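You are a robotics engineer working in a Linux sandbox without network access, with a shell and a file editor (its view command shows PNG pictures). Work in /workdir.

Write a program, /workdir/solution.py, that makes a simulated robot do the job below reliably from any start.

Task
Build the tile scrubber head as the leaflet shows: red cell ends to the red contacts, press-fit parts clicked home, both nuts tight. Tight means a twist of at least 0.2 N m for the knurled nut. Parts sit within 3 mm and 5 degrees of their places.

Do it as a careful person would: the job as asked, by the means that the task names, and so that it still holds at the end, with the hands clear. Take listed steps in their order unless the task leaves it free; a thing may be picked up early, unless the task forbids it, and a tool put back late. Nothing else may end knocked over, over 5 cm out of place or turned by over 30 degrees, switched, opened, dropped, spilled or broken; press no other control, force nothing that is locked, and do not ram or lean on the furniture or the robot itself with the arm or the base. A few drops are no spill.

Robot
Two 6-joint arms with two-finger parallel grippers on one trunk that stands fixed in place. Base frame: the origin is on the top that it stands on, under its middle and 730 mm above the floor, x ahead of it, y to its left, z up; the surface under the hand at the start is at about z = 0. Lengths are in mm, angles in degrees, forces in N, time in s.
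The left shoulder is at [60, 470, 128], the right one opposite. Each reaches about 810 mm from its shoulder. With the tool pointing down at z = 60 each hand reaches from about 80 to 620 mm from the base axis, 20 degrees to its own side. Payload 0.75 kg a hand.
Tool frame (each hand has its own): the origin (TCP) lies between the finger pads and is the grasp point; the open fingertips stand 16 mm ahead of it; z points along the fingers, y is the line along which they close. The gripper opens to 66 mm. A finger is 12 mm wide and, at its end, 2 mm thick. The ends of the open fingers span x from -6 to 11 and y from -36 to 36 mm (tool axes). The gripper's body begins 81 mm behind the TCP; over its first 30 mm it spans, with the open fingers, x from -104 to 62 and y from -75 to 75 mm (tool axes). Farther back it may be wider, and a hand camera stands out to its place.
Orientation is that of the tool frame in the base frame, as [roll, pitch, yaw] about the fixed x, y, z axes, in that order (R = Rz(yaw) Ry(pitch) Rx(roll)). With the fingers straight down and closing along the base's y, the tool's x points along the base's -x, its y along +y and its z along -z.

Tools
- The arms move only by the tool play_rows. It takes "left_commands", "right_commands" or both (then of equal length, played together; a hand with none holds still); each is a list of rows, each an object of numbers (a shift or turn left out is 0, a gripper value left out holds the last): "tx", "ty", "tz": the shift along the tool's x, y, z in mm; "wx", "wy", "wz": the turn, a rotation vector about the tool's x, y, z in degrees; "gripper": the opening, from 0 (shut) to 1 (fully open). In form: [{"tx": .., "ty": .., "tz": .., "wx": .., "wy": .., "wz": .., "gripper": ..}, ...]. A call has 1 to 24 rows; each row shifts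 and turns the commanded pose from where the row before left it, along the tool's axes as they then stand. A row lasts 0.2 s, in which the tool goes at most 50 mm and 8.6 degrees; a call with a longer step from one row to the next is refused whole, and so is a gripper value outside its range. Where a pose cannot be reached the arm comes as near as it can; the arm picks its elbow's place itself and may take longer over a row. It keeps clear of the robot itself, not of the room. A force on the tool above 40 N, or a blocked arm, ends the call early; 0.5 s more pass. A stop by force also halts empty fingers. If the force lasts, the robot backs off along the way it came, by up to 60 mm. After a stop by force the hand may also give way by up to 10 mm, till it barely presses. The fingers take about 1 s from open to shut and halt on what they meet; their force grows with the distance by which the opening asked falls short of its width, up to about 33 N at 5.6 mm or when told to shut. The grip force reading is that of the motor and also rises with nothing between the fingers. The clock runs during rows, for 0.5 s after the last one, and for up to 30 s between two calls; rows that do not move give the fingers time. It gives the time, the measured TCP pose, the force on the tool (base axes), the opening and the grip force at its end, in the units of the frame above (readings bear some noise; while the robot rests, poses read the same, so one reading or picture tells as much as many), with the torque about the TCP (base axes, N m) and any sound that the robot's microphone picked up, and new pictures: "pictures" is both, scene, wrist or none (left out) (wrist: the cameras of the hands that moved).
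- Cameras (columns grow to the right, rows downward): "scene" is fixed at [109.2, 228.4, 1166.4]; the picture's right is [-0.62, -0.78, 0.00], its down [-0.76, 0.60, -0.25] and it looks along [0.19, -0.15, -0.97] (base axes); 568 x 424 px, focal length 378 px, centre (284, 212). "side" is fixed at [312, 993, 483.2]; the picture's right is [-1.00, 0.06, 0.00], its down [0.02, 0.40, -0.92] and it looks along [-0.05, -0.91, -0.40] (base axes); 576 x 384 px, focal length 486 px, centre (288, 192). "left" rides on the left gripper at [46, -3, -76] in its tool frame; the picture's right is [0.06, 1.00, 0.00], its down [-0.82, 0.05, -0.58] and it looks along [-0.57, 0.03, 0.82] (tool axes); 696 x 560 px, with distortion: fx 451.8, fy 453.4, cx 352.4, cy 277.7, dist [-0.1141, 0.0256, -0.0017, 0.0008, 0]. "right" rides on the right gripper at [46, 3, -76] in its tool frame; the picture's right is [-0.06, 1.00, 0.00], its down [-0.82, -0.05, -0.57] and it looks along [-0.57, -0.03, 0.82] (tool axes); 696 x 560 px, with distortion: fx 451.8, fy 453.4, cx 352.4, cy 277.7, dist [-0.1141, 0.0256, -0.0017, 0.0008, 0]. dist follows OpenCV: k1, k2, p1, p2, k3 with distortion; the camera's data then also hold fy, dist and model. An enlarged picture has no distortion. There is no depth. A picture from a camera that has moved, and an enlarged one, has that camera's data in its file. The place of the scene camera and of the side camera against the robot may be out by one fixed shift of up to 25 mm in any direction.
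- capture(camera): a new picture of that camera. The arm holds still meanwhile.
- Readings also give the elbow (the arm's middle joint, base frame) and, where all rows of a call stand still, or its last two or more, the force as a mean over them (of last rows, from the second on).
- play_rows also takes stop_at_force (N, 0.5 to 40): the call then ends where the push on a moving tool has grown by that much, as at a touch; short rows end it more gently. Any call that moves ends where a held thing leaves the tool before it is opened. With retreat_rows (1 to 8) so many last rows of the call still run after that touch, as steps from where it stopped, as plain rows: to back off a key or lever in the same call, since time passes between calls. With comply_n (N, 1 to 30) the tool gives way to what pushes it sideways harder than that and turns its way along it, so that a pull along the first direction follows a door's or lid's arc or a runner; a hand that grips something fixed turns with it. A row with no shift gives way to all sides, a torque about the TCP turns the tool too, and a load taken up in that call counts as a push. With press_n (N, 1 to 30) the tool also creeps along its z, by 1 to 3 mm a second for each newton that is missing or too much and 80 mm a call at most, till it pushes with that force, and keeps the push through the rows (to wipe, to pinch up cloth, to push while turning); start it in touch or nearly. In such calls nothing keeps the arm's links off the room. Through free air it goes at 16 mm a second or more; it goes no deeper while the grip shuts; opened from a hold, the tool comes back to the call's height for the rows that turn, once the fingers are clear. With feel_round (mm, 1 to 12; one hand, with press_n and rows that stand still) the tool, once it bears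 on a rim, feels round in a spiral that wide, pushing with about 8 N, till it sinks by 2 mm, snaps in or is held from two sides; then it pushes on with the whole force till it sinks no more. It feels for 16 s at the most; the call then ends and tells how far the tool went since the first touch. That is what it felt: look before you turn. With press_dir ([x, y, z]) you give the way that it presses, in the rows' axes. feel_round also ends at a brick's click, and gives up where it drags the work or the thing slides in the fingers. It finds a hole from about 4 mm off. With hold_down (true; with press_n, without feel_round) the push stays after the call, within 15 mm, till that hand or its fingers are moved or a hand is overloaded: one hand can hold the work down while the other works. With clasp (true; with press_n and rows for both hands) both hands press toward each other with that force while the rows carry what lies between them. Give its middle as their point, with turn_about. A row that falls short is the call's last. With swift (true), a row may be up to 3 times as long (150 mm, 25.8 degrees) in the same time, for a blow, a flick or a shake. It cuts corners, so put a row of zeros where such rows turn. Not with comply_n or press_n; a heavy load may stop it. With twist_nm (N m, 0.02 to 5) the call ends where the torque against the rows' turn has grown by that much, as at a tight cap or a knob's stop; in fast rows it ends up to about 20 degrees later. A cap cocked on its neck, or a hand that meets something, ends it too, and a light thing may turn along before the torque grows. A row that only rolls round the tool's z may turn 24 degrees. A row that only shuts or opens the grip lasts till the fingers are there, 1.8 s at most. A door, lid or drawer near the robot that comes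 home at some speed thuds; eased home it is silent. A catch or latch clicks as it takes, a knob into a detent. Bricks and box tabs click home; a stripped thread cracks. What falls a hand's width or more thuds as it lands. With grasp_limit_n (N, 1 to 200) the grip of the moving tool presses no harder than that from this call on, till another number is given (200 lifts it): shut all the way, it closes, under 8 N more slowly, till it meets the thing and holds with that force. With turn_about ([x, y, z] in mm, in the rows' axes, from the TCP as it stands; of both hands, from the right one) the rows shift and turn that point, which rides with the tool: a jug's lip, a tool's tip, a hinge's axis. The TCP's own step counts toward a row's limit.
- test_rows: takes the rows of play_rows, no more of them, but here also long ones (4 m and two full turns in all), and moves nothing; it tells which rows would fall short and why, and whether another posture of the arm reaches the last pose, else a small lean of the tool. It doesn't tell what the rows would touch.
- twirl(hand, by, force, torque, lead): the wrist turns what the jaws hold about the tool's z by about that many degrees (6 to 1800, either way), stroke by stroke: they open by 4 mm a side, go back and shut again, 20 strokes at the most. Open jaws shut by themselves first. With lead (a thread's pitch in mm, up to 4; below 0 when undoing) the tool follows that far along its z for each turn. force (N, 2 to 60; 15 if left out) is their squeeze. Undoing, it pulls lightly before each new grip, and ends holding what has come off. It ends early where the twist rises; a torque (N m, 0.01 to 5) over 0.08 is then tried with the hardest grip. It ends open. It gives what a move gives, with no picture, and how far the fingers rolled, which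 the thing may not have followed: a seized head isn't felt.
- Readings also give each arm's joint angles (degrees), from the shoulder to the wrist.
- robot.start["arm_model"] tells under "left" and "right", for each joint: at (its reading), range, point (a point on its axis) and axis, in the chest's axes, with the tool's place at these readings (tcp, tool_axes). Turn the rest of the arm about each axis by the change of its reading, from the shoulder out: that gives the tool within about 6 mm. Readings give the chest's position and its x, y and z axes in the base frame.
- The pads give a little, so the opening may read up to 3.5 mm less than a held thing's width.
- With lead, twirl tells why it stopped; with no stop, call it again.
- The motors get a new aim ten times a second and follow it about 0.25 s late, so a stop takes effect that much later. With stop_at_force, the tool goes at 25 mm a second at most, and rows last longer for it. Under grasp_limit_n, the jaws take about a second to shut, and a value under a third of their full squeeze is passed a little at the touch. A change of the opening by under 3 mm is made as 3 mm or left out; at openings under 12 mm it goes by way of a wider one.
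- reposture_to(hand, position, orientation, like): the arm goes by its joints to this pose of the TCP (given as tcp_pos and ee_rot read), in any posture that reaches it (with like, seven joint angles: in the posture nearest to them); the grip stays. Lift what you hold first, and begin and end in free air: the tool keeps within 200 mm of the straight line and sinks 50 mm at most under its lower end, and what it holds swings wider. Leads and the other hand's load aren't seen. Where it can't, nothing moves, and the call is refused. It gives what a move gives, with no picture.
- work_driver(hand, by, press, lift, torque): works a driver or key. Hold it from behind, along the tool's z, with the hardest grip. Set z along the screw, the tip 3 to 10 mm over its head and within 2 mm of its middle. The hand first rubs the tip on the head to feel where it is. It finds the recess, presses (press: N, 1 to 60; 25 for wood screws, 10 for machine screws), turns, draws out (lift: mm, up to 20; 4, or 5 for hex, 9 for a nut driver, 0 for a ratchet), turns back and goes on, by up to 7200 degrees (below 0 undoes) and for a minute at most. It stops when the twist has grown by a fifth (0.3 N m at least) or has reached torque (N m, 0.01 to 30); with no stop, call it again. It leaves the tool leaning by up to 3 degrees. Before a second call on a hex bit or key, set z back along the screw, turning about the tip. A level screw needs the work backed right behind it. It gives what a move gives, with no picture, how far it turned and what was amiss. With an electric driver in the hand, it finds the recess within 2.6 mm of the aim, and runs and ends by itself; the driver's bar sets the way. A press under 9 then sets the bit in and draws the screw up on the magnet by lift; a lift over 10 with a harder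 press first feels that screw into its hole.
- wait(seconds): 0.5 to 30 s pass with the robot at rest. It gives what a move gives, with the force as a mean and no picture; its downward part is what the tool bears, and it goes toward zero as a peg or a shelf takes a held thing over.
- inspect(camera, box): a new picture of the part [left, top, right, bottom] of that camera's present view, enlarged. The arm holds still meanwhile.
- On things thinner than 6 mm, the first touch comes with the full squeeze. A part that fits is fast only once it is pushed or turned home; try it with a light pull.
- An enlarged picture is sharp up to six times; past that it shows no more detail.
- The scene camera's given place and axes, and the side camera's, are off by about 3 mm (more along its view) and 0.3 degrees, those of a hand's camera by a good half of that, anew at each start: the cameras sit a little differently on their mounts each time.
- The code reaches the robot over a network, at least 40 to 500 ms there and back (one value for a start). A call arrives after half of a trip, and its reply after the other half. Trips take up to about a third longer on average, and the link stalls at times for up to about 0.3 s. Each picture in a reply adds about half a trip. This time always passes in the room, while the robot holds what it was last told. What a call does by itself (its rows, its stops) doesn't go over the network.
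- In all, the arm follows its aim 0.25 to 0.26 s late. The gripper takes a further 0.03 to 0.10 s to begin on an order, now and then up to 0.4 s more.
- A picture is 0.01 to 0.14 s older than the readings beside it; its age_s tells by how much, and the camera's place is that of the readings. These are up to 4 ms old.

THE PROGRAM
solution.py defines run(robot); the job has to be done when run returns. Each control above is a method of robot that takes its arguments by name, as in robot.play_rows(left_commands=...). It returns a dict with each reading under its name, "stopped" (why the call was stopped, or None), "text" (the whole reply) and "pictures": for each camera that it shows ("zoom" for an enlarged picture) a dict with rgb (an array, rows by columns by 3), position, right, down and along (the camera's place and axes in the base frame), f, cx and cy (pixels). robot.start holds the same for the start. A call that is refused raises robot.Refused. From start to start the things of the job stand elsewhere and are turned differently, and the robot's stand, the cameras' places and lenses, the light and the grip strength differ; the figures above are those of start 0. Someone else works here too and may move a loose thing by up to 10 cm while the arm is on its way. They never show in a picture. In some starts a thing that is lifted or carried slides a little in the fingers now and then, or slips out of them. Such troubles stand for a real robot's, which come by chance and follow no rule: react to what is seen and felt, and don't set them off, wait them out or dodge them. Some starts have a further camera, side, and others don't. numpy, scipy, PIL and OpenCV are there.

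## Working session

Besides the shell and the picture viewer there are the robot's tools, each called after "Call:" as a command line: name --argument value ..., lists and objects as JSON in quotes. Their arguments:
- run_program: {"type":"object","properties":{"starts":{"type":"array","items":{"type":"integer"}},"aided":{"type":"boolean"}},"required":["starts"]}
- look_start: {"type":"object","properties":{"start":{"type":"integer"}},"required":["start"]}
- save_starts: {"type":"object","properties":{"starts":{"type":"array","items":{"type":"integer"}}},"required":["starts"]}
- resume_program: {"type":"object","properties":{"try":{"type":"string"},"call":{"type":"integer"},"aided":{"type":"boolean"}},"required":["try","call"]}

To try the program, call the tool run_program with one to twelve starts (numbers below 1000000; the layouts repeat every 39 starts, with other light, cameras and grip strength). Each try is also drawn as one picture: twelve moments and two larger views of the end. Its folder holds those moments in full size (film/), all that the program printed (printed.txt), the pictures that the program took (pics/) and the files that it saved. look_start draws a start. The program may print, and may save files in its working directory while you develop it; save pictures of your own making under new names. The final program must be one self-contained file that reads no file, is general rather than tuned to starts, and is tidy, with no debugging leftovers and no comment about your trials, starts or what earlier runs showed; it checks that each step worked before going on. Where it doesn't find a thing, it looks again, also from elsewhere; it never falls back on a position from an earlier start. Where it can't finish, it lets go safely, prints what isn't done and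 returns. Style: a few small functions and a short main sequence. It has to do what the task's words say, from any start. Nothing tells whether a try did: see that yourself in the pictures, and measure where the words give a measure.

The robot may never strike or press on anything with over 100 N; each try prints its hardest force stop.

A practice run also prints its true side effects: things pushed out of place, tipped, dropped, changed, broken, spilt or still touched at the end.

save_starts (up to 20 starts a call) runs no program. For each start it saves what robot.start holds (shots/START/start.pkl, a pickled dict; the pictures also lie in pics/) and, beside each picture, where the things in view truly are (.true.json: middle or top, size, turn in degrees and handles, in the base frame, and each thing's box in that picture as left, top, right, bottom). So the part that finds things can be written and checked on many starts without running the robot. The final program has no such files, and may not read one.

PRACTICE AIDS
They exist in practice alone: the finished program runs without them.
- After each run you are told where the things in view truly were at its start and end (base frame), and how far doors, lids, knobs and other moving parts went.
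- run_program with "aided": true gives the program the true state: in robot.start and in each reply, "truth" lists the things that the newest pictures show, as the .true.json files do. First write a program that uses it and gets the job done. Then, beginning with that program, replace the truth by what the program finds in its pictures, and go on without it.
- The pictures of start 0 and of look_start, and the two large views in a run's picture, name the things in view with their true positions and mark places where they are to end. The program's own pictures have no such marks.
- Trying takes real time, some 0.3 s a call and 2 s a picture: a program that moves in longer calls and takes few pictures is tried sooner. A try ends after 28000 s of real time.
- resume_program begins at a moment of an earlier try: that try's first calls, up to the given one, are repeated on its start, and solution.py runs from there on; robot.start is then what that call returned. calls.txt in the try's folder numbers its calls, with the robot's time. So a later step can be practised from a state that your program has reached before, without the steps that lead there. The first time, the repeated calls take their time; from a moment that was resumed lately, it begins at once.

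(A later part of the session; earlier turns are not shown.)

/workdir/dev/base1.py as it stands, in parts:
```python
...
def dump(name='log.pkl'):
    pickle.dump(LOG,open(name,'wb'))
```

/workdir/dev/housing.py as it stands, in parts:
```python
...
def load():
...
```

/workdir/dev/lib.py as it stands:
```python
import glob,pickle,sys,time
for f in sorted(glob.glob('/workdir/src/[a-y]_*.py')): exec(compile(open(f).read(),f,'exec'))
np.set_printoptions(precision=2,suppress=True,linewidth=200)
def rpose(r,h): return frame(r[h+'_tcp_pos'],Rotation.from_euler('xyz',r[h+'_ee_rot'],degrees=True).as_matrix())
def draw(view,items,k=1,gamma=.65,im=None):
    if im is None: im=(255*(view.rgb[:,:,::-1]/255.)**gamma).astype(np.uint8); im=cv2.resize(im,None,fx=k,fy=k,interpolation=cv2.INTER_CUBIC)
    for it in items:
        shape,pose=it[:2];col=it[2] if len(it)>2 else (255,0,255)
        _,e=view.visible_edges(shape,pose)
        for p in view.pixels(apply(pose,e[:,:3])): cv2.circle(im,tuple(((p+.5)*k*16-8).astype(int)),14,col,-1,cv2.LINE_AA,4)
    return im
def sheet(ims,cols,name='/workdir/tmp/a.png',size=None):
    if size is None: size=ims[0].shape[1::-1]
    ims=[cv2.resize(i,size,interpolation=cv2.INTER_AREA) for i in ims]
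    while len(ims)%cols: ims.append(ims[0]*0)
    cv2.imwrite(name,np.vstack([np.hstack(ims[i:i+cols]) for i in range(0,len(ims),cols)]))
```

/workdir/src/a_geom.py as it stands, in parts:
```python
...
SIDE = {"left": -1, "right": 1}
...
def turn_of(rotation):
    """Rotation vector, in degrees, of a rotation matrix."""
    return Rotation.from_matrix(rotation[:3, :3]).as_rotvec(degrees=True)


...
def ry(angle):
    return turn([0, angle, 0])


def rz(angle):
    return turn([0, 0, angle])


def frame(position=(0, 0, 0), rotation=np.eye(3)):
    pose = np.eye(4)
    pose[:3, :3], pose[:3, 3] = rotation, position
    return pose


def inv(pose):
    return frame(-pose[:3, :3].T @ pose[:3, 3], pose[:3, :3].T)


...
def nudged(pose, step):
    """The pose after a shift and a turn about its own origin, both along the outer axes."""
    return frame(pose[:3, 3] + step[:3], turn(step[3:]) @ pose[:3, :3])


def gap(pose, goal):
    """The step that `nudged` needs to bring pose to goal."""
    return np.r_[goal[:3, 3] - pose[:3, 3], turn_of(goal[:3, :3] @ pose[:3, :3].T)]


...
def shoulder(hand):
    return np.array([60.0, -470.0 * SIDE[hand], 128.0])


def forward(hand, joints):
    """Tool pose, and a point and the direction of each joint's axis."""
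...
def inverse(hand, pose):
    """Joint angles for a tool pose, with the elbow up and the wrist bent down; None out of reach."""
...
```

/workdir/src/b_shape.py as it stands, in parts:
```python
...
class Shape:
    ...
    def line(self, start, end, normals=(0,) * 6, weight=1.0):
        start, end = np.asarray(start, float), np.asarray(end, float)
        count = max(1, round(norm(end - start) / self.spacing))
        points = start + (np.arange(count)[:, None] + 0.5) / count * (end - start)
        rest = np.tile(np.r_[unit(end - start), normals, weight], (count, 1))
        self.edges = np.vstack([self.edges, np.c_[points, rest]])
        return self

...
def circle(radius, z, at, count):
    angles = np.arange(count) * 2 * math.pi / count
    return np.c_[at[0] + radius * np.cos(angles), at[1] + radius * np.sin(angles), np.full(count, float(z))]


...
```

```bash
cd /workdir; cat > tmp/a.py <<'EOF'
exec(open('/workdir/dev/lib.py').read())
L=pickle.load(open('runs/007_start0/log.pkl','rb'))
print([l for l in L[0]['r']['text'].split('\n') if 'reach' in l])
for e in L[:50]:
    h=e['h'];T=forward(h,e['q'])[0];r=e['r']
    s='%s %-6s t%5.1f lag %s'%(h[0],e['tag'],r['time'],e['aim']-e['q'])
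    if e['tag']=='press': s+=' z %.1f F %s M %s'%(T[2,3],np.array(r.get(h+'_mean force',r[h+'_contact_force'])),np.array(r[h+'_moment']))+' xy %s'%T[:2,3].round(1)
    elif 'goal' in e: s+=' err %s  mm %s'%(e['goal']-e['q'],gap(T,forward(h,e['goal'])[0])[:3].round(1))
    print(s)
EOF
python3 tmp/a.py
```

```text
['left hand out of reach, approached as far as the arm can: row 22 (row 22: joint 6 at its end (1 is at the shoulder); short by 7.0 mm and 4.0 degrees)']
l park   t  5.1 lag [0. 0. 0. 0. 0. 0.] err [  24.77   -7.52    7.4     0.17    0.44 -264.81]  mm [-126.8   31.8   -0.9]
r park   t 10.3 lag [0. 0. 0. 0. 0. 0.] err [  24.67   -5.51    4.94   -0.01    0.66 -265.01]  mm [-122.5  -21.1    1.3]
l via    t 19.4 lag [ 0.02  1.47 -1.04 -0.06  0.05 -0.52] err [ 0.22  0.59 -0.64 -0.3   0.45 -0.2 ]  mm [ 0.1 -1.7 -0.7]
l far    t 22.3 lag [ 0.02  1.49 -1.39  0.91 -0.26 -0.9 ] err [-0.18  0.02 -0.35  1.15  0.14 -0.58]  mm [-0.4 -1.4  1.9]
l settle t 23.5 lag [-0.22  1.39 -1.46  0.98  0.56 -0.69] err [-0.02 -0.1  -0.06  0.07  0.16  0.22]  mm [-0.   0.1  1.1]
l settle t 24.6 lag [-0.17 -0.99 -1.2   0.75  0.32 -0.31] err [ 0.05 -0.11  0.26 -0.23 -0.24 -0.63]  mm [-0.1  0.4 -0.2]
l settle t 25.8 lag [ 0.16 -1.03 -0.06  0.32 -0.39 -0.68] err [-0.04 -0.05 -0.46  0.56  0.01 -0.36]  mm [-0.3 -2.4  3.5]
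l settle t 26.9 lag [-0.12 -1.01 -0.97  0.88  0.17 -0.85] err [ 0.08  0.02 -0.57  0.55  0.56 -0.17]  mm [-1.7 -1.5  2.6]
l rest   t 28.0 lag [-0.13 -0.95 -0.96  0.88  0.19 -0.85] err [-0.    0.07  0.01  0.    0.02 -0.01]  mm [-0.   0.2 -0.8]
l far    t 29.7 lag [ 0.17  1.3  -1.39  0.45  0.68 -0.36] err [-0.03  0.42 -0.44 -0.43  0.28  0.5 ]  mm [ 1.5 -0.5 -1.9]
l settle t 30.9 lag [-0.18  1.37 -1.33  0.67  0.5  -0.43] err [ 0.02  0.08  0.06  0.91 -0.18 -0.75]  mm [-2.4 -0.7 -1. ]
l settle t 32.1 lag [ 0.    1.32 -0.48  1.11  0.2  -0.95] err [-0.2  -0.05 -0.88  0.44  0.6  -0.52]  mm [ 1.4 -2.   5.4]
l settle t 33.2 lag [-0.43 -0.88 -1.42  1.27  0.59 -1.49] err [-0.23  0.   -0.93  0.16  0.19 -0.54]  mm [ 2.7 -3.2  5.8]
l settle t 34.1 lag [-0.21 -0.81 -1.31  0.77  0.48 -0.63] err [ 0.22  0.07  0.11 -0.51 -0.12  0.86]  mm [-1.  -0.  -1.3]
l rest   t 35.4 lag [-0.18 -0.79 -1.16  0.74  0.41 -0.58] err [ 0.04  0.02  0.15 -0.02 -0.07  0.05]  mm [-0.4  0.4 -1.1]
l far    t 36.7 lag [-0.05  1.33 -1.25  0.44 -0.12 -0.5 ] err [ 0.12  0.45 -0.09  0.68  0.28 -0.82]  mm [-3.1  0.1 -4.6]
l settle t 37.9 lag [ 0.21  1.36 -1.33  0.44  0.61 -0.5 ] err [ 0.01  0.02 -0.08  0.    0.21 -0.  ]  mm [-0.2  0.2 -0. ]
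l settle t 38.9 lag [ 0.24  1.16 -1.22  0.3   0.64 -0.39] err [ 0.03 -0.19  0.11 -0.15  0.03  0.11]  mm [-0.   0.4  1.3]
l settle t 40.0 lag [ 0.1  -1.08 -0.32  0.46  0.2  -0.57] err [-0.14 -0.2  -0.72  0.7  -0.44 -0.89]  mm [ 0.7 -4.8  7.6]
l settle t 41.2 lag [-0.16 -1.2  -0.93  0.66 -0.2  -0.59] err [ 0.04 -0.12 -0.53  0.2   0.2  -0.03]  mm [-0.5 -2.1  4.5]
l rest   t 42.4 lag [-0.13 -1.22 -0.72  0.64 -0.3  -0.55] err [ 0.03 -0.02  0.22 -0.02 -0.1   0.04]  mm [-0.4  0.6 -1.1]
l down   t 45.0 lag [-0.04  1.26 -0.2   0.74 -0.23 -0.58] err [ 0.09  0.38 -0.6   0.11  0.17 -0.02]  mm [-0.7 -2.2 -0.4]
l settle t 46.2 lag [ 0.13  1.36 -1.14  0.88  0.7  -0.85] err [-0.07  0.09 -0.74  0.14  0.3  -0.27]  mm [ 1.  -2.7  3.3]
l press  t 47.9 lag [ 0.15  1.33 -0.46  0.7  -0.06 -0.69] z 19.6 F [-0.32  4.25  7.3 ] M [0.49 0.12 0.03] xy [ 184.9 -116.1]
l press  t 49.7 lag [ 0.16  2.08 -0.01  0.7  -0.56 -0.68] z 19.5 F [-1.1   7.24 16.11] M [ 0.71  0.14 -0.03] xy [ 185.4 -118.2]
l press  t 51.5 lag [ 0.14  3.06  0.05  0.72 -0.8  -0.71] z 19.8 F [-2.48  8.68 24.99] M [0.91 0.07 0.01] xy [ 185.5 -119.5]
l press  t 53.2 lag [ 0.1   4.    0.09  0.85 -0.98 -0.94] z 19.7 F [-3.58 14.26 32.75] M [ 1.07  0.11 -0.01] xy [ 185.6 -120.8]
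l unload t 54.1 lag [-0.03  0.08 -0.22  0.21  0.34 -0.37]
l up     t 56.4 lag [-0.04 -1.04 -1.78  0.77  0.88 -0.89] err [ 0.16 -0.16 -1.38  0.53  0.48 -0.52]  mm [-1.8 -5.6 10. ]
l far    t 59.3 lag [ 0.18  1.07 -0.95  0.1   0.13 -0.08] err [-0.02  0.19 -0.55  0.34 -0.75 -0.4 ]  mm [-0.9 -4.7  1.6]
l settle t 60.5 lag [-0.1   1.2  -1.12  0.38 -0.19 -0.58] err [ 0.1   0.13 -0.17  0.14  0.21 -0.26]  mm [-1.2 -0.1 -0.6]
l settle t 61.6 lag [ 0.21  1.23 -1.1   0.37  0.52 -0.46] err [ 0.01  0.03  0.02 -0.01  0.12  0.12]  mm [-0.   0.5 -0.5]
l settle t 62.8 lag [ 0.1   1.14 -0.39  0.56  0.25 -0.55] err [-0.11 -0.09 -0.79  0.19 -0.28 -0.87]  mm [ 0.8 -4.2  5.7]
l settle t 63.9 lag [-0.12 -0.98 -0.23  0.47 -0.8  -0.41] err [ 0.08 -0.1   0.17 -0.09 -0.4   0.14]  mm [-0.8 -0.9  0.4]
l rest   t 65.1 lag [-0.09 -0.95 -0.1   0.5  -0.83 -0.43] err [ 0.03  0.02  0.12  0.03 -0.03 -0.03]  mm [-0.4  0.4 -1. ]
l far    t 66.5 lag [ 0.17  1.2  -1.34  0.92  0.62 -0.9 ] err [-0.03  0.32 -0.94  0.42  0.22 -0.47]  mm [-0.5 -2.9  1.8]
l settle t 67.6 lag [-0.06  1.19 -1.27  0.69  0.41 -0.67] err [ 0.14 -0.01  0.07 -0.23 -0.22  0.23]  mm [-0.9 -0.8  0.2]
l settle t 68.8 lag [ 0.32  1.08 -0.28  0.23 -0.06 -0.1 ] err [ 0.12 -0.1  -0.68  0.47  0.34 -0.42]  mm [-2.2 -2.1  4.4]
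l settle t 69.9 lag [ 0.08 -1.   -0.84  0.98  0.04 -0.92] err [-0.24 -0.12 -0.44  0.74 -0.36 -0.6 ]  mm [ 0.3 -2.7  3.3]
l settle t 71.0 lag [-0.06 -1.12 -0.96  0.38 -0.28 -0.52] err [ 0.14 -0.11 -0.12 -0.6   0.12  0.39]  mm [ 0.3 -0.6  2.6]
l rest   t 72.2 lag [-0.04 -1.16 -0.73  0.3  -0.4  -0.5 ] err [ 0.02 -0.04  0.23 -0.08 -0.12  0.03]  mm [-0.1  0.5 -0.8]
l far    t 73.8 lag [-0.04 -1.5   0.27  0.06 -0.56  0.01] err [ 0.16 -0.34 -0.13  0.3  -0.15 -0.31]  mm [-2.5 -1.7  4.1]
l settle t 74.9 lag [ 0.12 -1.51 -0.62  0.79 -0.14 -0.86] err [-0.08 -0.01 -0.22  0.55  0.42 -0.54]  mm [-0.4  0.7  0.4]
l settle t 76.1 lag [ 0.01 -1.4  -0.72  0.59  0.45 -0.52] err [ 0.21  0.11 -0.09 -0.2   0.05  0.34]  mm [-1.5 -0.6 -0.3]
l settle t 77.2 lag [ 0.19  1.04 -0.85  0.43  0.31 -0.46] err [-0.01  0.16 -0.13  0.67 -0.14 -0.78]  mm [-1.8 -0.8 -1.6]
l settle t 78.4 lag [ 0.15  1.07 -0.89  0.53 -0.39 -0.41] err [-0.05  0.03 -0.04  0.1   0.01  0.05]  mm [ 0.2 -0.  -0.2]
l rest   t 79.6 lag [ 0.17  1.02 -0.74  0.35 -0.43 -0.26] err [ 0.02 -0.05  0.15 -0.19 -0.03  0.15]  mm [ 0.2  0.4 -0.1]
l down   t 82.1 lag [ 0.15  1.21 -0.27  0.45 -0.28 -0.32] err [-0.02  0.19 -0.67  0.69  0.14 -0.64]  mm [-1.2 -2.2  1.1]
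l settle t 83.3 lag [ 0.05  1.17 -1.1   0.61  0.15 -0.69] err [ 0.25 -0.04 -0.7   0.16 -0.25 -0.37]  mm [-2.8 -4.8  4.5]
l press  t 85.0 lag [ 0.04  1.37 -0.44  0.19 -0.64 -0.11] z 20.4 F [-2.45 13.31  6.55] M [0.46 0.13 0.22] xy [ 191.6 -109.5]
```

```bash
cd /workdir; cat > tmp/a.py <<'EOF'
exec(open('/workdir/dev/lib.py').read())
from scipy.optimize import least_squares
ALL=[]
for s in (0,8,9,18):
  L=pickle.load(open(f'runs/007_start{s}/log.pkl','rb'))
  for h in SIDE:
    E=[e for e in L if e['h']==h][1:];D=[]
    for e in E:
        if e['r']['stopped']: break
        D.append(e)
    T0=forward(h,D[0]['a0'])[0]
    def aim(x,a): return inverse(h,nudged(T0,x)@inv(T0)@forward(h,a)[0])
    F=[e for e in D if e['tag'] in('far','settle','down')]
    def res(x):
        return np.r_[np.concatenate([np.where(np.abs(e['q']-e['q0'])>.12,aim(x[:6],e['aim'])-e['q']-x[6:]*np.sign(e['q']-e['q0']),0) for e in F]),x[:6]/[100,100,100,10,10,10]]
    r=least_squares(res,np.r_[np.zeros(6),.25,1.1,.5,.3,.5,.4],loss='soft_l1',f_scale=.1);x=r.x
    R=res(x)[:-6].reshape(-1,6)
    print(s,h,'X',x[:6],'slack',x[6:],'rms',np.sqrt((R**2).sum(0)/(R!=0).sum(0)))
    for e in D: ALL.append(dict(s=s,h=h,tag=e['tag'],a0=aim(x[:6],e['a0']),a=aim(x[:6],e['aim']),q0=e['q0'],q=e['q'],slack=x[6:],r=e['r']))
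pickle.dump(ALL,open('tmp/all.pkl','wb'))
im=np.full((800,1500,3),255,np.uint8)
for j in range(6):
    ox,oy=250+500*(j%3),200+400*(j//3);cv2.line(im,(ox-240,oy),(ox+240,oy),(0,0,0));cv2.line(im,(ox,oy-190),(ox,oy+190),(0,0,0))
    for k in(-1,1): cv2.line(im,(ox-240,oy+k*100),(ox+240,oy+k*100),(200,200,200));cv2.line(im,(ox+k*100,oy-190),(ox+k*100,oy+190),(200,200,200))
    for e in ALL:
        if e['tag'] in('settle','rest'):
            u=(e['a']-e['q0'])[j]/e['slack'][j];v=(e['q']-e['q0'])[j]/e['slack'][j]
            cv2.circle(im,(int(ox+100*np.clip(u,-2.4,2.4)),int(oy-100*np.clip(v,-1.9,1.9))),2,(255,0,0) if e['tag']=='settle' else (0,0,255),-1)
cv2.imwrite('tmp/a.png',im)
EOF
python3 tmp/a.py
```

```text
0 left X [-1.28  0.97 -2.04  0.67 -0.2   0.36] slack [0.1  1.36 0.45 0.07 0.29 0.04] rms [0.07 0.09 0.32 0.26 0.29 0.23]
0 right X [-1.59  0.57 -2.08 -0.58 -0.16 -0.1 ] slack [0.14 1.17 0.44 0.05 0.19 0.05] rms [0.08 0.74 0.39 0.27 0.16 0.31]
8 left X [-1.2   0.06  0.22  0.18 -0.14  2.39] slack [0.18 1.19 0.4  0.15 0.23 0.24] rms [0.11 0.17 0.18 0.22 0.13 0.28]
8 right X [-1.35  2.05 -2.   -0.59  0.19  0.18] slack [0.16 1.29 0.3  0.11 0.26 0.11] rms [0.08 0.18 0.37 0.15 0.22 0.15]
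9 left X [-0.79  0.61  0.53  0.09 -0.03  0.01] slack [0.13 1.22 0.47 0.15 0.27 0.11] rms [0.06 0.16 0.32 0.19 0.21 0.26]
9 right X [-1.08 -2.16 -0.81 -0.44 -0.2  -0.02] slack [0.14 1.13 0.37 0.08 0.3  0.11] rms [0.04 0.09 0.29 0.15 0.23 0.15]
18 left X [-0.92 -0.84  0.52  0.46 -0.13  0.05] slack [0.13 1.17 0.46 0.16 0.27 0.06] rms [0.07 0.19 0.39 0.18 0.3  0.19]
18 right X [-0.26  0.98 -1.29 -0.72  0.03  0.19] slack [0.13 1.23 0.27 0.02 0.14 0.1 ] rms [0.08 0.09 0.27 0.25 0.2  0.21]
```

View /workdir/tmp/a.png

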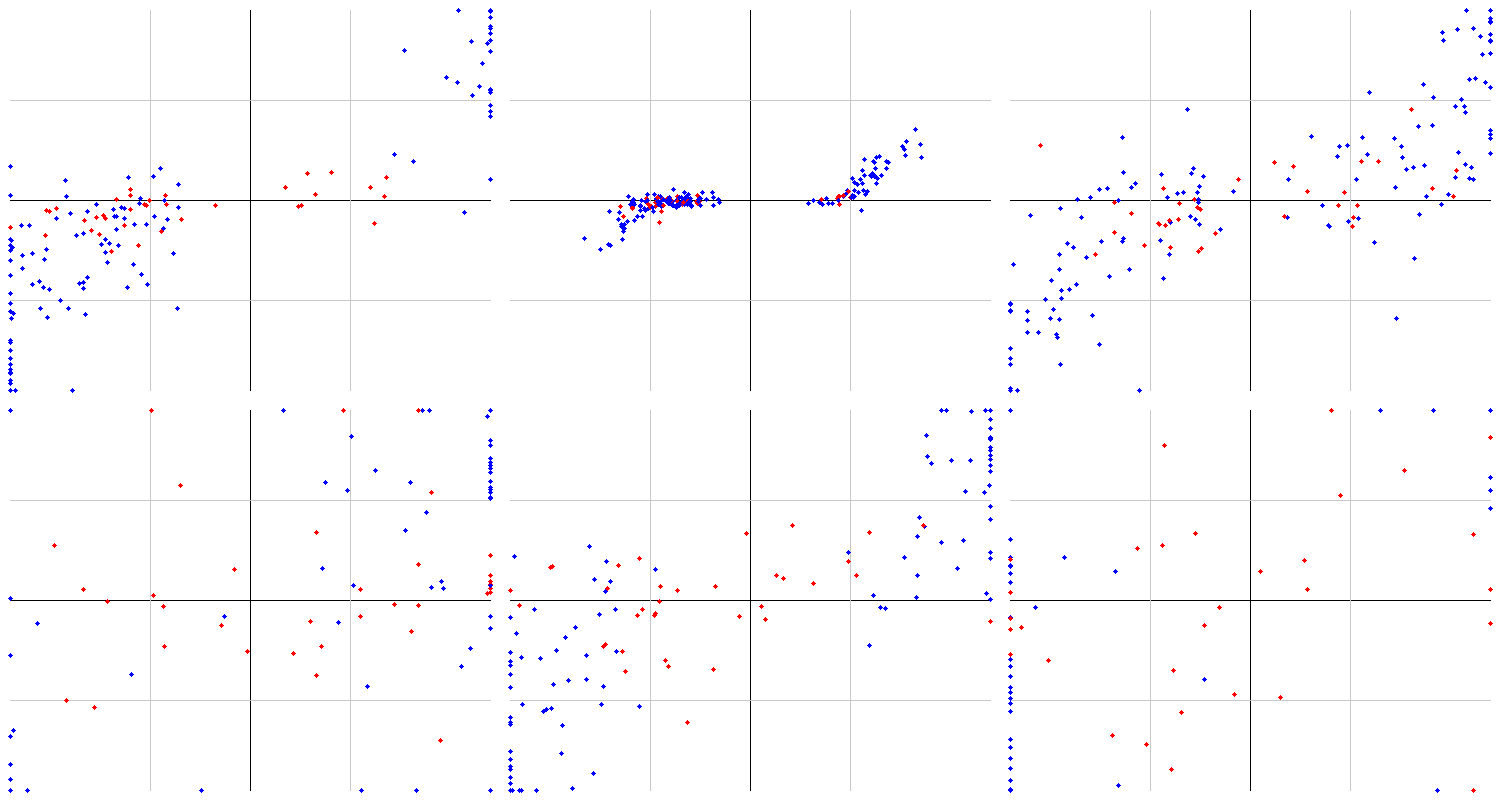

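```bash
cd /workdir; cat > tmp/a.py <<'EOF'
exec(open('/workdir/dev/lib.py').read())
A=pickle.load(open('tmp/all.pkl','rb'))
d=np.array([np.array(e['r'][e['h']+'_joint angles'])[[0,1,3,4,5,6]]-e['q'] for e in A]);print('joint reading - ik',d.mean(0),d.std(0))
for s,h in ((9,'right'),(18,'left')):
  print(s,h)
  for e in [e for e in A if e['s']==s and e['h']==h][1:24]:
    print('%-6s'%e['tag'],'daim',e['a']-e['a0'],'dq',e['q']-e['q0'],'lag',e['a']-e['q'])
EOF
python3 tmp/a.py
```

```text
joint reading - ik [-0.01  0.14 -0.15  0.02  0.04 -0.05] [0.03 0.04 0.07 0.06 0.07 0.07]
9 right
far    daim [  6.87  28.92 -16.38  -0.32 -39.78   0.01] dq [  6.7   29.38 -16.79  -0.77 -39.49   0.1 ] lag [ 0.13  1.1  -0.51  0.02 -0.   -0.34]
settle daim [-0.39 -2.7  -0.08  0.67  0.83 -0.25] dq [-0.02 -0.51  0.01  0.49  0.4  -0.45] lag [-0.23 -1.09 -0.6   0.2   0.43 -0.13]
settle daim [-0.12  1.76 -0.04  0.18  0.32  0.88] dq [-0.16 -0.04  0.    0.29  0.14  0.55] lag [-0.2   0.71 -0.64  0.09  0.61  0.2 ]
settle daim [ 0.51  0.16 -0.06 -0.85  0.2  -0.63] dq [ 0.15  0.01 -0.03 -0.55  0.12 -0.2 ] lag [ 0.17  0.85 -0.67 -0.21  0.69 -0.23]
settle daim [-0.4   0.14 -0.03  0.48  0.08 -0.14] dq [-0.12 -0.01 -0.36  0.35  0.57 -0.34] lag [-0.12  1.01 -0.34 -0.07  0.19 -0.03]
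rest   daim [ 0.  0.  0.  0.  0. -0.] dq [-0.01  0.04 -0.09  0.    0.05 -0.01] lag [-0.11  0.97 -0.25 -0.08  0.14 -0.03]
far    daim [ 1.68  0.74 -0.78  0.1   0.68  0.78] dq [ 1.48  0.57 -0.65  0.02  0.57  0.94] lag [ 0.09  1.13 -0.38 -0.    0.25 -0.2 ]
settle daim [-0.4   0.16 -0.14  0.06  0.12 -0.73] dq [-0.12  0.27 -0.29  0.09  0.01 -0.79] lag [-0.19  1.02 -0.24 -0.03  0.35 -0.14]
settle daim [-0.05 -2.33  1.79 -0.63  0.14  0.74] dq [-0.05 -0.05  1.14 -0.57  0.01  0.43] lag [-0.19 -1.26  0.41 -0.09  0.49  0.18]
settle daim [-0.   -0.07 -1.    0.54  0.1  -0.65] dq [-0.01 -0.03 -0.43  0.22  0.76 -0.07] lag [-0.18 -1.29 -0.15  0.23 -0.18 -0.39]
settle daim [ 0.01 -0.03 -0.57  0.31 -1.2  -0.29] dq [ 0.03  0.01 -0.41  0.26 -1.    0.04] lag [-0.21 -1.33 -0.32  0.28 -0.38 -0.72]
rest   daim [0. 0. 0. 0. 0. 0.] dq [-0.03 -0.09  0.04  0.01 -0.15 -0.03] lag [-0.18 -1.23 -0.37  0.27 -0.22 -0.69]
far    daim [-0.76 -2.01  5.93  0.01 -5.49 -0.26] dq [-0.83 -1.93  5.01  0.58 -5.37 -1.16] lag [-0.11 -1.31  0.56 -0.31 -0.35  0.21]
settle daim [ 0.46 -0.11 -0.8  -0.9   0.8   1.23] dq [ 0.23 -0.36  0.34 -1.2   0.12  1.43] lag [ 0.12 -1.07 -0.57 -0.01  0.33  0.  ]
settle daim [-0.41  1.89 -1.1   0.67  0.18 -0.65] dq [-0.17 -0.05 -1.07  0.79  0.22 -0.47] lag [-0.12  0.87 -0.6  -0.13  0.3  -0.18]
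settle daim [ 0.01  0.3  -0.06 -0.67 -0.01 -0.1 ] dq [-0.08  0.03 -0.17 -0.76  0.14 -0.12] lag [-0.03  1.14 -0.48 -0.04  0.15 -0.16]
settle daim [ 0.38  0.28  1.98  0.63 -1.    0.02] dq [ 0.16  0.36  1.17  0.47 -0.93 -0.21] lag [0.19 1.06 0.33 0.12 0.08 0.06]
rest   daim [0. 0. 0. 0. 0. 0.] dq [ 0.03  0.05 -0.02 -0.02  0.07  0.04] lag [0.16 1.   0.35 0.15 0.01 0.02]
down   daim [-0.43  3.8   3.62  0.13 -7.57  0.79] dq [-0.07  3.57  3.6   0.23 -7.17  0.63] lag [-0.19  1.23  0.38  0.05 -0.4   0.17]
settle daim [-0.02  0.2  -1.   -0.82  0.8  -0.64] dq [-0.01  0.19 -0.06 -0.63 -0.02 -0.27] lag [-0.21  1.24 -0.56 -0.14  0.42 -0.2 ]
press  daim [-0.01  0.89  0.48 -0.01 -1.38  0.01] dq [-0.01  0.86  0.07 -0.   -0.93 -0.01] lag [-0.2   1.28 -0.15 -0.15 -0.02 -0.18]
press  daim [-0.01  0.89  0.48 -0.01 -1.38  0.01] dq [-0.02  0.17  0.01  0.01 -0.99 -0.02] lag [-0.19  2.    0.32 -0.17 -0.41 -0.15]
press  daim [-0.01  0.89  0.48 -0.02 -1.38  0.01] dq [-0.01 -0.06  0.39  0.1  -1.13 -0.17] lag [-0.18  2.95  0.41 -0.28 -0.65  0.03]
18 left
far    daim [  7.28  25.01  -7.51  -0.15 -46.88   0.03] dq [  7.08  25.21  -7.58  -0.27 -46.63  -0.2 ] lag [ 0.22  1.36 -0.84 -0.29 -0.13  0.05]
settle daim [-0.39 -2.13 -0.32  0.46 -0.12  0.03] dq [-0.02  0.09 -0.87  0.02  0.08  0.14] lag [-0.15 -0.86 -0.28  0.14 -0.33 -0.06]
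settle daim [-0.07 -0.18  1.09  0.34 -0.22 -0.12] dq [-0.11 -0.06  0.16  0.55 -0.3  -0.35] lag [-0.11 -0.97  0.65 -0.07 -0.25  0.17]
settle daim [ 0.47 -0.11  0.43 -0.8   1.15  0.73] dq [ 0.22 -0.02  0.67 -0.56  1.15  0.53] lag [ 0.14 -1.06  0.41 -0.32 -0.25  0.37]
settle daim [-0.4  -0.08 -1.24  0.46 -1.06 -0.63] dq [-0.06 -0.09 -0.41 -0.04 -0.7  -0.11] lag [-0.2  -1.05 -0.42  0.18 -0.61 -0.14]
rest   daim [0. 0. 0. 0. 0. 0.] dq [-0.02  0.02 -0.11  0.02 -0.02 -0.03] lag [-0.18 -1.08 -0.31  0.16 -0.6  -0.11]
far    daim [ 0.87  3.96 -6.1   0.44  7.49 -0.23] dq [ 0.57  1.33 -5.02  0.56  5.99 -0.18] lag [ 0.12  1.55 -1.39  0.04  0.9  -0.17]
settle daim [-0.4   0.46 -0.79 -0.84  0.1   0.  ] dq [-0.07  0.5  -0.94 -0.75  0.54  0.01] lag [-0.21  1.51 -1.23 -0.05  0.46 -0.17]
settle daim [-0.11 -2.21  1.57  0.54 -0.88  0.02] dq [-0.1  -0.01 -0.03  0.21  0.14 -0.06] lag [-0.23 -0.69  0.36  0.27 -0.57 -0.1 ]
settle daim [-0.02 -0.03  0.18  0.34 -0.59  0.79] dq [-0.02 -0.03  0.21  0.2  -0.59  0.73] lag [-0.22 -0.69  0.33  0.41 -0.57 -0.03]
settle daim [ 0.    0.01 -0.99  0.14  0.   -0.67] dq [-0.05 -0.07  0.05  0.43 -0.68 -0.52] lag [-0.18 -0.61 -0.72  0.11  0.11 -0.17]
rest   daim [0. 0. 0. 0. 0. 0.] dq [-0.07  0.05 -0.25  0.11  0.2  -0.22] lag [-0.11 -0.67 -0.46 -0.   -0.09  0.05]
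far    daim [-0.13  3.   -1.71 -1.01  1.37  0.64] dq [-0.27  0.9  -1.36 -0.36  1.16  0.38] lag [ 0.02  1.44 -0.81 -0.65  0.13  0.31]
settle daim [ 0.43  0.35 -0.22 -0.04 -0.8  -0.64] dq [ 0.3   0.63 -0.56 -0.53 -0.18 -0.44] lag [ 0.16  1.15 -0.47 -0.16 -0.5   0.11]
settle daim [-0.39 -2.1   1.    0.5  -0.49  0.66] dq [ 0.    0.03  0.29 -0.11 -0.91  0.97] lag [-0.24 -0.97  0.24  0.45 -0.08 -0.2 ]
settle daim [-0.15 -0.31  0.05  0.6   1.3  -0.83] dq [-0.26 -0.07  0.3   1.07  0.97 -1.06] lag [-0.14 -1.21 -0.01 -0.03  0.25  0.03]
settle daim [ 0.56 -0.23 -0.87 -1.07 -0.79  0.82] dq [ 0.25 -0.25 -0.25 -0.87 -0.29  0.46] lag [ 0.17 -1.18 -0.63 -0.23 -0.25  0.38]
rest   daim [0. 0. 0. 0. 0. 0.] dq [ 0.   -0.05 -0.01 -0.   -0.03  0.01] lag [ 0.17 -1.13 -0.62 -0.23 -0.22  0.38]
down   daim [-0.43  6.09  4.98  0.44 -8.2  -0.58] dq [-0.12  3.85  3.51 -0.05 -7.56 -0.12] lag [-0.14  1.11  0.85  0.26 -0.85 -0.09]
settle daim [-0.03  0.09  0.53  0.44 -0.57 -0.11] dq [-0.04  0.25  0.68  0.53 -1.03 -0.09] lag [-0.13  0.95  0.7   0.17 -0.39 -0.1 ]
press  daim [-0.    0.85  0.53 -0.01 -1.37  0.01] dq [-0.07  0.67  0.51  0.06 -1.08 -0.11] lag [-0.07  1.13  0.72  0.1  -0.69  0.02]
press  daim [-0.    0.85  0.53 -0.01 -1.37  0.01] dq [-0.04  0.71  0.36  0.03 -1.07 -0.06] lag [-0.03  1.26  0.88  0.06 -0.99  0.09]
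press  daim [-0.    0.85  0.53 -0.01 -1.37  0.01] dq [-0.02  0.03  0.25  0.02 -1.08 -0.04] lag [-0.02  2.08  1.15  0.02 -1.28  0.15]
```

```bash
cd /workdir
cat > dev/exp2.py <<'EOF'
import pickle
LOG=[]
def mk(h,p,tilt=0,spin=0,az=0):
    d=np.array(p)-shoulder(h);return frame(p,rz(math.degrees(math.atan2(d[1],d[0]))+az)@ry(180-tilt)@rz(spin))
class Both:
    def __init__(s,robot): s.robot=robot;s.take(robot.start);s.aim={h:s.q[h].copy() for h in SIDE}
    def take(s,r):
        s.r=r;s.q={h:inverse(h,frame(r[h+'_tcp_pos'],Rotation.from_euler('xyz',r[h+'_ee_rot'],degrees=True).as_matrix())) for h in SIDE}
    def play(s,tag,aims,**k):
        cmd={}
        for h in aims:
            A=forward(h,s.aim[h])[0];rows=[]
            for a in aims[h]:
                B=forward(h,a)[0];d=inv(A)@B;rows.append(dict(zip(('tx','ty','tz','wx','wy','wz'),map(float,np.r_[d[:3,3],turn_of(d)]))));A=B
            cmd[h+'_commands']=rows;s.aim[h]=aims[h][-1].copy()
        s.take(s.robot.play_rows(**cmd,**k))
        if s.r['stopped']:
            print(tag,s.r['stopped'])
            for h in aims: s.aim[h]=s.q[h].copy()
        LOG.append(dict(tag=tag,q=s.q,aim=dict(s.aim),r={k:v for k,v in s.r.items() if k!='pictures'}))
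    def to(s,tag,goal,n,still=0,**k):
        t=(np.arange(n)+1)/n;t=np.r_[t*t*(3-2*t),[1]*still]
        s.play(tag,{h:[s.aim[h]+(goal[h]-s.aim[h])*x for x in t] for h in goal},**k)
def run(robot):
    rng=np.random.default_rng(1);B=Both(robot);print(B.r['left_tcp_pos'],B.r['left_ee_rot'],B.r['right_tcp_pos'],B.r['right_ee_rot'])
    B.to('still',B.aim,1)
    Q={h:inverse(h,mk(h,[560,-SIDE[h]*140+0,150],25)) for h in SIDE}
    Q={h:np.array([10.,36,66,0,52,10]) for h in SIDE}
    Q['left'][0]=-5;Q['right'][0]=12
    B.to('go',{h:Q[h]-[0,8,0,0,0,0] for h in SIDE},24)
    for h in SIDE:
        B.to('reset',{h:Q[h]-[0,5,3,0,0,0]},6,stop_at_force=.5)
    Q={h:Q[h]-[0,6,0,0,0,0] for h in SIDE}
    B.to('go',Q,6,2)
    for joints in ((2,4),(0,3)):
        step={h:np.eye(6)[j]*(.04 if j==0 else .12) for h,j in zip(SIDE,joints)}
        for sg in [1]*14+[-1]*20: B.to('stair%d'%joints[0],{h:B.aim[h]+sg*step[h] for h in SIDE},1)
        B.to('go',Q,2)
    back=np.array([.8,3.4,2,-1.8,-2.5,1.5])
    for n in (3,8):
        for i in range(5):
            G={h:Q[h]+rng.normal(0,.15,6) for h in SIDE}
            t=(np.arange(n)+1)/n
            B.play('canon%d'%n,{h:[G[h]-back]*2+[G[h]-back*(1-x) for x in t]+[G[h]] for h in SIDE})
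    B.to('rest',B.aim,3)
    amp=np.array([.4,1.8,1,.8,1,.8])
    for i in range(5):
        G={h:Q[h]+rng.normal(0,.4,6) for h in SIDE}
        B.play('dither',{h:[G[h]+amp*(-1)**(k//2)*(1-(k//2)/10) for k in range(20)]+[G[h]] for h in SIDE})
    for i in range(5):
        G={h:Q[h]+rng.normal(0,.4,6) for h in SIDE}
        B.play('dither1',{h:[G[h]+1.5*amp*(-1)**k*(1-k/12) for k in range(12)]+[G[h]] for h in SIDE})
    B.to('j2',{h:B.aim[h]+[0,1.2,0,0,0,0] for h in SIDE},1)
    for i in range(4): B.to('j2',{h:B.aim[h]+[0,.25,0,0,0,0] for h in SIDE},2)
    pickle.dump(LOG,open('log.pkl','wb'))
EOF
cat src/a_geom.py dev/exp2.py > solution.py
python3 - <<'EOF'
exec(open('/workdir/solution.py').read())
for h,a in (('left',-5),('right',12)):
    for q1 in (28,30,33): print(forward(h,[a,q1,66,0,52,10])[0][:3,3].round(0))
EOF
```

```text
[663. 523. 178.]
[664. 523. 157.]
[665. 523. 125.]
[ 652. -344.  178.]
[ 653. -344.  157.]
[ 654. -344.  125.]
```

```bash
cd /workdir; sed -i "s/Q\['left'\]\[0\]=-5;Q\['right'\]\[0\]=12/Q['left'][0]=55;Q['right'][0]=5/; s/np.array(\[10.,36,66,0,52,10\])/np.array([10.,34,66,0,52,10])/" dev/exp2.py; cat src/a_geom.py dev/exp2.py > solution.py; grep -n "Q\['left" solution.py
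```

```text
145:    Q['left'][0]=55;Q['right'][0]=5
```

Call:
run_program --starts '[0,9]'

```text
start 0: the program crashed; ended at 106 s after 87 calls; force stops 0; side effects: none; picture: runs/008_start0/film.png
truly, at the start (base frame, mm): sole plate middle [266.0, 377.0, 29.0], turned 83.0 degrees; idler gear middle [455.0, 340.0, 25.0], turned -90.0 degrees; drive gear middle [458.0, 180.0, 42.0], turned -90.0 degrees; driving disc middle [325.0, -210.0, 25.0], turned -90.0 degrees; brush ring middle [475.0, -210.0, 32.0], turned -90.0 degrees; idler gear middle [533.0, 254.0, 25.0], turned 176.0 degrees; drive gear middle [458.0, 263.0, 42.0], turned -90.0 degrees; driving disc middle [231.0, -373.0, 24.0], turned -7.0 degrees; brush ring middle [513.0, -366.0, 32.0], turned 145.0 degrees; motor middle [531.0, 352.0, 31.0], turned -170.0 degrees; pinion middle [507.0, 436.0, 25.0], turned -136.0 degrees; control module middle [536.0, 1.0, 30.0], turned 92.0 degrees; fuse middle [506.0, 177.0, 24.0], turned -62.0 degrees; battery cell middle [272.0, 65.0, 30.0], turned -90.0 degrees; knurled nut middle [393.0, 439.0, 24.0], turned 100.0 degrees; brush lock middle [376.0, 193.0, 25.0], turned -137.0 degrees
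truly, at the end (base frame, mm): sole plate middle [266.0, 377.0, 29.0], turned 83.0 degrees; idler gear middle [455.0, 340.0, 25.0], turned -90.0 degrees; drive gear middle [458.0, 180.0, 42.0], turned -90.0 degrees; driving disc middle [325.0, -210.0, 25.0], turned -90.0 degrees; brush ring middle [475.0, -210.0, 32.0], turned -90.0 degrees; idler gear middle [533.0, 254.0, 25.0], turned 176.0 degrees; drive gear middle [458.0, 263.0, 42.0], turned -90.0 degrees; driving disc middle [231.0, -373.0, 24.0], turned -7.0 degrees; brush ring middle [513.0, -366.0, 32.0], turned 145.0 degrees; motor middle [531.0, 352.0, 31.0], turned -170.0 degrees; pinion middle [507.0, 436.0, 25.0], turned -136.0 degrees; control module middle [536.0, 1.0, 30.0], turned 92.0 degrees; fuse middle [506.0, 177.0, 24.0], turned -62.0 degrees; battery cell middle [272.0, 65.0, 30.0], turned -90.0 degrees; knurled nut middle [393.0, 439.0, 24.0], turned 100.0 degrees; brush lock middle [376.0, 193.0, 25.0], turned -137.0 degrees
[329.3, 131.5, 239.8] [179.5, -0.4, 179.9] [318.8, -155.5, 239.6] [-179.3, -0.4, -179.9]
reset stopped in row 2 (left hand): the force on the tool changed by as much as was asked; the commanded pose now lies on the row's line, as far along as the tool got
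reset stopped in row 2 (right hand): the force on the tool changed by as much as was asked; the commanded pose now lies on the row's line, as far along as the tool got
Traceback (most recent call last):
  File "solution.py", line 165, in run
    B.play('dither',{h:[G[h]+amp*(-1)**(k//2)*(1-(k//2)/10) for k in range(20)]+[G[h]] for h in SIDE})
    ~~~~~~^^^^^^^^^^^^^^^^^^^^^^^^^^^^^^^^^^^^^^^^^^^^^^^^^^^^^^^^^^^^^^^^^^^^^^^^^^^^^^^^^^^^^^^^^^^^
  File "solution.py", line 132, in play
    s.take(s.robot.play_rows(**cmd,**k))
           ~~~~~~~~~~~~~~~~~^^^^^^^^^^^
Refused: row 3 steps farther than a row can; nothing moved

start 9: the program crashed; ended at 109 s after 87 calls; force stops 0; side effects: none; picture: runs/008_start9/film.png
truly, at the start (base frame, mm): sole plate middle [323.0, 346.0, 29.0], turned -99.0 degrees; idler gear middle [455.0, 340.0, 25.0], turned -90.0 degrees; drive gear middle [458.0, 180.0, 42.0], turned -90.0 degrees; driving disc middle [325.0, -210.0, 25.0], turned -90.0 degrees; brush ring middle [475.0, -210.0, 32.0], turned -90.0 degrees; idler gear middle [470.0, 435.0, 25.0], turned 156.0 degrees; drive gear middle [458.0, 263.0, 42.0], turned -90.0 degrees; driving disc middle [264.0, -376.0, 25.0], turned -16.0 degrees; brush ring middle [481.0, -443.0, 32.0], turned 61.0 degrees; motor middle [543.0, 365.0, 31.0], turned -7.0 degrees; pinion middle [474.0, 387.0, 25.0], turned -15.0 degrees; control module middle [538.0, 15.0, 30.0], turned -39.0 degrees; fuse middle [525.0, 75.0, 30.0], turned -90.0 degrees; battery cell middle [272.0, 65.0, 30.0], turned -90.0 degrees; knurled nut middle [265.0, 142.0, 24.0], turned -90.0 degrees; brush lock middle [532.0, 185.0, 25.0], turned -90.0 degrees
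truly, at the end (base frame, mm): sole plate middle [323.0, 346.0, 29.0], turned -99.0 degrees; idler gear middle [455.0, 340.0, 25.0], turned -90.0 degrees; drive gear middle [458.0, 180.0, 42.0], turned -90.0 degrees; driving disc middle [325.0, -210.0, 25.0], turned -90.0 degrees; brush ring middle [475.0, -210.0, 32.0], turned -90.0 degrees; idler gear middle [470.0, 435.0, 25.0], turned 156.0 degrees; drive gear middle [458.0, 263.0, 42.0], turned -90.0 degrees; driving disc middle [264.0, -376.0, 25.0], turned -16.0 degrees; brush ring middle [481.0, -443.0, 32.0], turned 61.0 degrees; motor middle [543.0, 365.0, 31.0], turned -7.0 degrees; pinion middle [474.0, 387.0, 25.0], turned -15.0 degrees; control module middle [538.0, 15.0, 30.0], turned -39.0 degrees; fuse middle [525.0, 75.0, 30.0], turned -90.0 degrees; battery cell middle [272.0, 65.0, 30.0], turned -90.0 degrees; knurled nut middle [265.0, 142.0, 24.0], turned -90.0 degrees; brush lock middle [532.0, 185.0, 25.0], turned -90.0 degrees
[279.7, 78.7, 276.9] [179.3, -0.3, -180.0] [317.8, -157.0, 239.7] [-179.4, -0.4, -179.9]
reset stopped in row 3 (left hand): the force on the tool changed by as much as was asked; the commanded pose now lies on the row's line, as far along as the tool got
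reset stopped in row 2 (right hand): the force on the tool changed by as much as was asked; the commanded pose now lies on the row's line, as far along as the tool got
Traceback (most recent call last):
  File "solution.py", line 165, in run
    B.play('dither',{h:[G[h]+amp*(-1)**(k//2)*(1-(k//2)/10) for k in range(20)]+[G[h]] for h in SIDE})
    ~~~~~~^^^^^^^^^^^^^^^^^^^^^^^^^^^^^^^^^^^^^^^^^^^^^^^^^^^^^^^^^^^^^^^^^^^^^^^^^^^^^^^^^^^^^^^^^^^^
  File "solution.py", line 132, in play
    s.take(s.robot.play_rows(**cmd,**k))
           ~~~~~~~~~~~~~~~~~^^^^^^^^^^^
Refused: row 3 steps farther than a row can; nothing moved
```

```bash
cd /workdir; sed -n 1,6p runs/008_start0/calls.txt | cut -c1-300; ls runs/008_start0
python3 - <<'EOF'
s=open('/workdir/dev/exp2.py').read()
s=s.replace("s.aim={h:s.q[h].copy() for h in SIDE}","s.aim={h:inverse(h,frame(s.r[h+'_tcp_pos'],ry(180))) for h in SIDE}")
s=s.replace("""    for h in SIDE:
        B.to('reset',{h:Q[h]-[0,5,3,0,0,0]},6,stop_at_force=.5)
""","")
s=s.replace("def run(robot):","def run(robot):\n    try: main(robot)\n    finally: pickle.dump(LOG,open('log.pkl','wb'))\ndef main(robot):")
s=s.replace("amp=np.array([.4,1.8,1,.8,1,.8])","amp=np.array([.35,1.6,-.9,-.7,-.9,.7])")
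open('/workdir/dev/exp2.py','w').write(s)
EOF
cat src/a_geom.py dev/exp2.py > solution.py
```

```text
1 0.9 s play_rows
2 6.4 s play_rows
3 7.7 s play_rows
4 8.9 s play_rows
5 11.2 s play_rows
6 12.2 s play_rows
calls.txt
film
film.png
pics
printed.txt
solution.py
```

Call:
run_program --starts '[0,9]'

```text
start 0: the program ran to its end; ended at 151 s after 99 calls; force stops 0; side effects: none; picture: runs/009_start0/film.png
truly, at the start (base frame, mm): sole plate middle [266.0, 377.0, 29.0], turned 83.0 degrees; idler gear middle [455.0, 340.0, 25.0], turned -90.0 degrees; drive gear middle [458.0, 180.0, 42.0], turned -90.0 degrees; driving disc middle [325.0, -210.0, 25.0], turned -90.0 degrees; brush ring middle [475.0, -210.0, 32.0], turned -90.0 degrees; idler gear middle [533.0, 254.0, 25.0], turned 176.0 degrees; drive gear middle [458.0, 263.0, 42.0], turned -90.0 degrees; driving disc middle [231.0, -373.0, 24.0], turned -7.0 degrees; brush ring middle [513.0, -366.0, 32.0], turned 145.0 degrees; motor middle [531.0, 352.0, 31.0], turned -170.0 degrees; pinion middle [507.0, 436.0, 25.0], turned -136.0 degrees; control module middle [536.0, 1.0, 30.0], turned 92.0 degrees; fuse middle [506.0, 177.0, 24.0], turned -62.0 degrees; battery cell middle [272.0, 65.0, 30.0], turned -90.0 degrees; knurled nut middle [393.0, 439.0, 24.0], turned 100.0 degrees; brush lock middle [376.0, 193.0, 25.0], turned -137.0 degrees
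truly, at the end (base frame, mm): sole plate middle [266.0, 377.0, 29.0], turned 83.0 degrees; idler gear middle [455.0, 340.0, 25.0], turned -90.0 degrees; drive gear middle [458.0, 180.0, 42.0], turned -90.0 degrees; driving disc middle [325.0, -210.0, 25.0], turned -90.0 degrees; brush ring middle [475.0, -210.0, 32.0], turned -90.0 degrees; idler gear middle [533.0, 254.0, 25.0], turned 176.0 degrees; drive gear middle [458.0, 263.0, 42.0], turned -90.0 degrees; driving disc middle [231.0, -373.0, 24.0], turned -7.0 degrees; brush ring middle [513.0, -366.0, 32.0], turned 145.0 degrees; motor middle [531.0, 352.0, 31.0], turned -170.0 degrees; pinion middle [507.0, 436.0, 25.0], turned -136.0 degrees; control module middle [536.0, 1.0, 30.0], turned 92.0 degrees; fuse middle [506.0, 177.0, 24.0], turned -62.0 degrees; battery cell middle [272.0, 65.0, 30.0], turned -90.0 degrees; knurled nut middle [393.0, 439.0, 24.0], turned 100.0 degrees; brush lock middle [376.0, 193.0, 25.0], turned -137.0 degrees
[329.3, 131.5, 239.8] [179.5, -0.4, 179.9] [318.8, -155.5, 239.6] [-179.3, -0.4, -179.9]

start 9: the program ran to its end; ended at 154 s after 99 calls; force stops 0; side effects: none; picture: runs/009_start9/film.png
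truly, at the start (base frame, mm): sole plate middle [323.0, 346.0, 29.0], turned -99.0 degrees; idler gear middle [455.0, 340.0, 25.0], turned -90.0 degrees; drive gear middle [458.0, 180.0, 42.0], turned -90.0 degrees; driving disc middle [325.0, -210.0, 25.0], turned -90.0 degrees; brush ring middle [475.0, -210.0, 32.0], turned -90.0 degrees; idler gear middle [470.0, 435.0, 25.0], turned 156.0 degrees; drive gear middle [458.0, 263.0, 42.0], turned -90.0 degrees; driving disc middle [264.0, -376.0, 25.0], turned -16.0 degrees; brush ring middle [481.0, -443.0, 32.0], turned 61.0 degrees; motor middle [543.0, 365.0, 31.0], turned -7.0 degrees; pinion middle [474.0, 387.0, 25.0], turned -15.0 degrees; control module middle [538.0, 15.0, 30.0], turned -39.0 degrees; fuse middle [525.0, 75.0, 30.0], turned -90.0 degrees; battery cell middle [272.0, 65.0, 30.0], turned -90.0 degrees; knurled nut middle [265.0, 142.0, 24.0], turned -90.0 degrees; brush lock middle [532.0, 185.0, 25.0], turned -90.0 degrees
truly, at the end (base frame, mm): sole plate middle [323.0, 346.0, 29.0], turned -99.0 degrees; idler gear middle [455.0, 340.0, 25.0], turned -90.0 degrees; drive gear middle [458.0, 180.0, 42.0], turned -90.0 degrees; driving disc middle [325.0, -210.0, 25.0], turned -90.0 degrees; brush ring middle [475.0, -210.0, 32.0], turned -90.0 degrees; idler gear middle [470.0, 435.0, 25.0], turned 156.0 degrees; drive gear middle [458.0, 263.0, 42.0], turned -90.0 degrees; driving disc middle [264.0, -376.0, 25.0], turned -16.0 degrees; brush ring middle [481.0, -443.0, 32.0], turned 61.0 degrees; motor middle [543.0, 365.0, 31.0], turned -7.0 degrees; pinion middle [474.0, 387.0, 25.0], turned -15.0 degrees; control module middle [538.0, 15.0, 30.0], turned -39.0 degrees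; fuse middle [525.0, 75.0, 30.0], turned -90.0 degrees; battery cell middle [272.0, 65.0, 30.0], turned -90.0 degrees; knurled nut middle [265.0, 142.0, 24.0], turned -90.0 degrees; brush lock middle [532.0, 185.0, 25.0], turned -90.0 degrees
[279.7, 78.7, 276.9] [179.3, -0.3, -180.0] [317.8, -157.0, 239.7] [-179.4, -0.4, -179.9]
```

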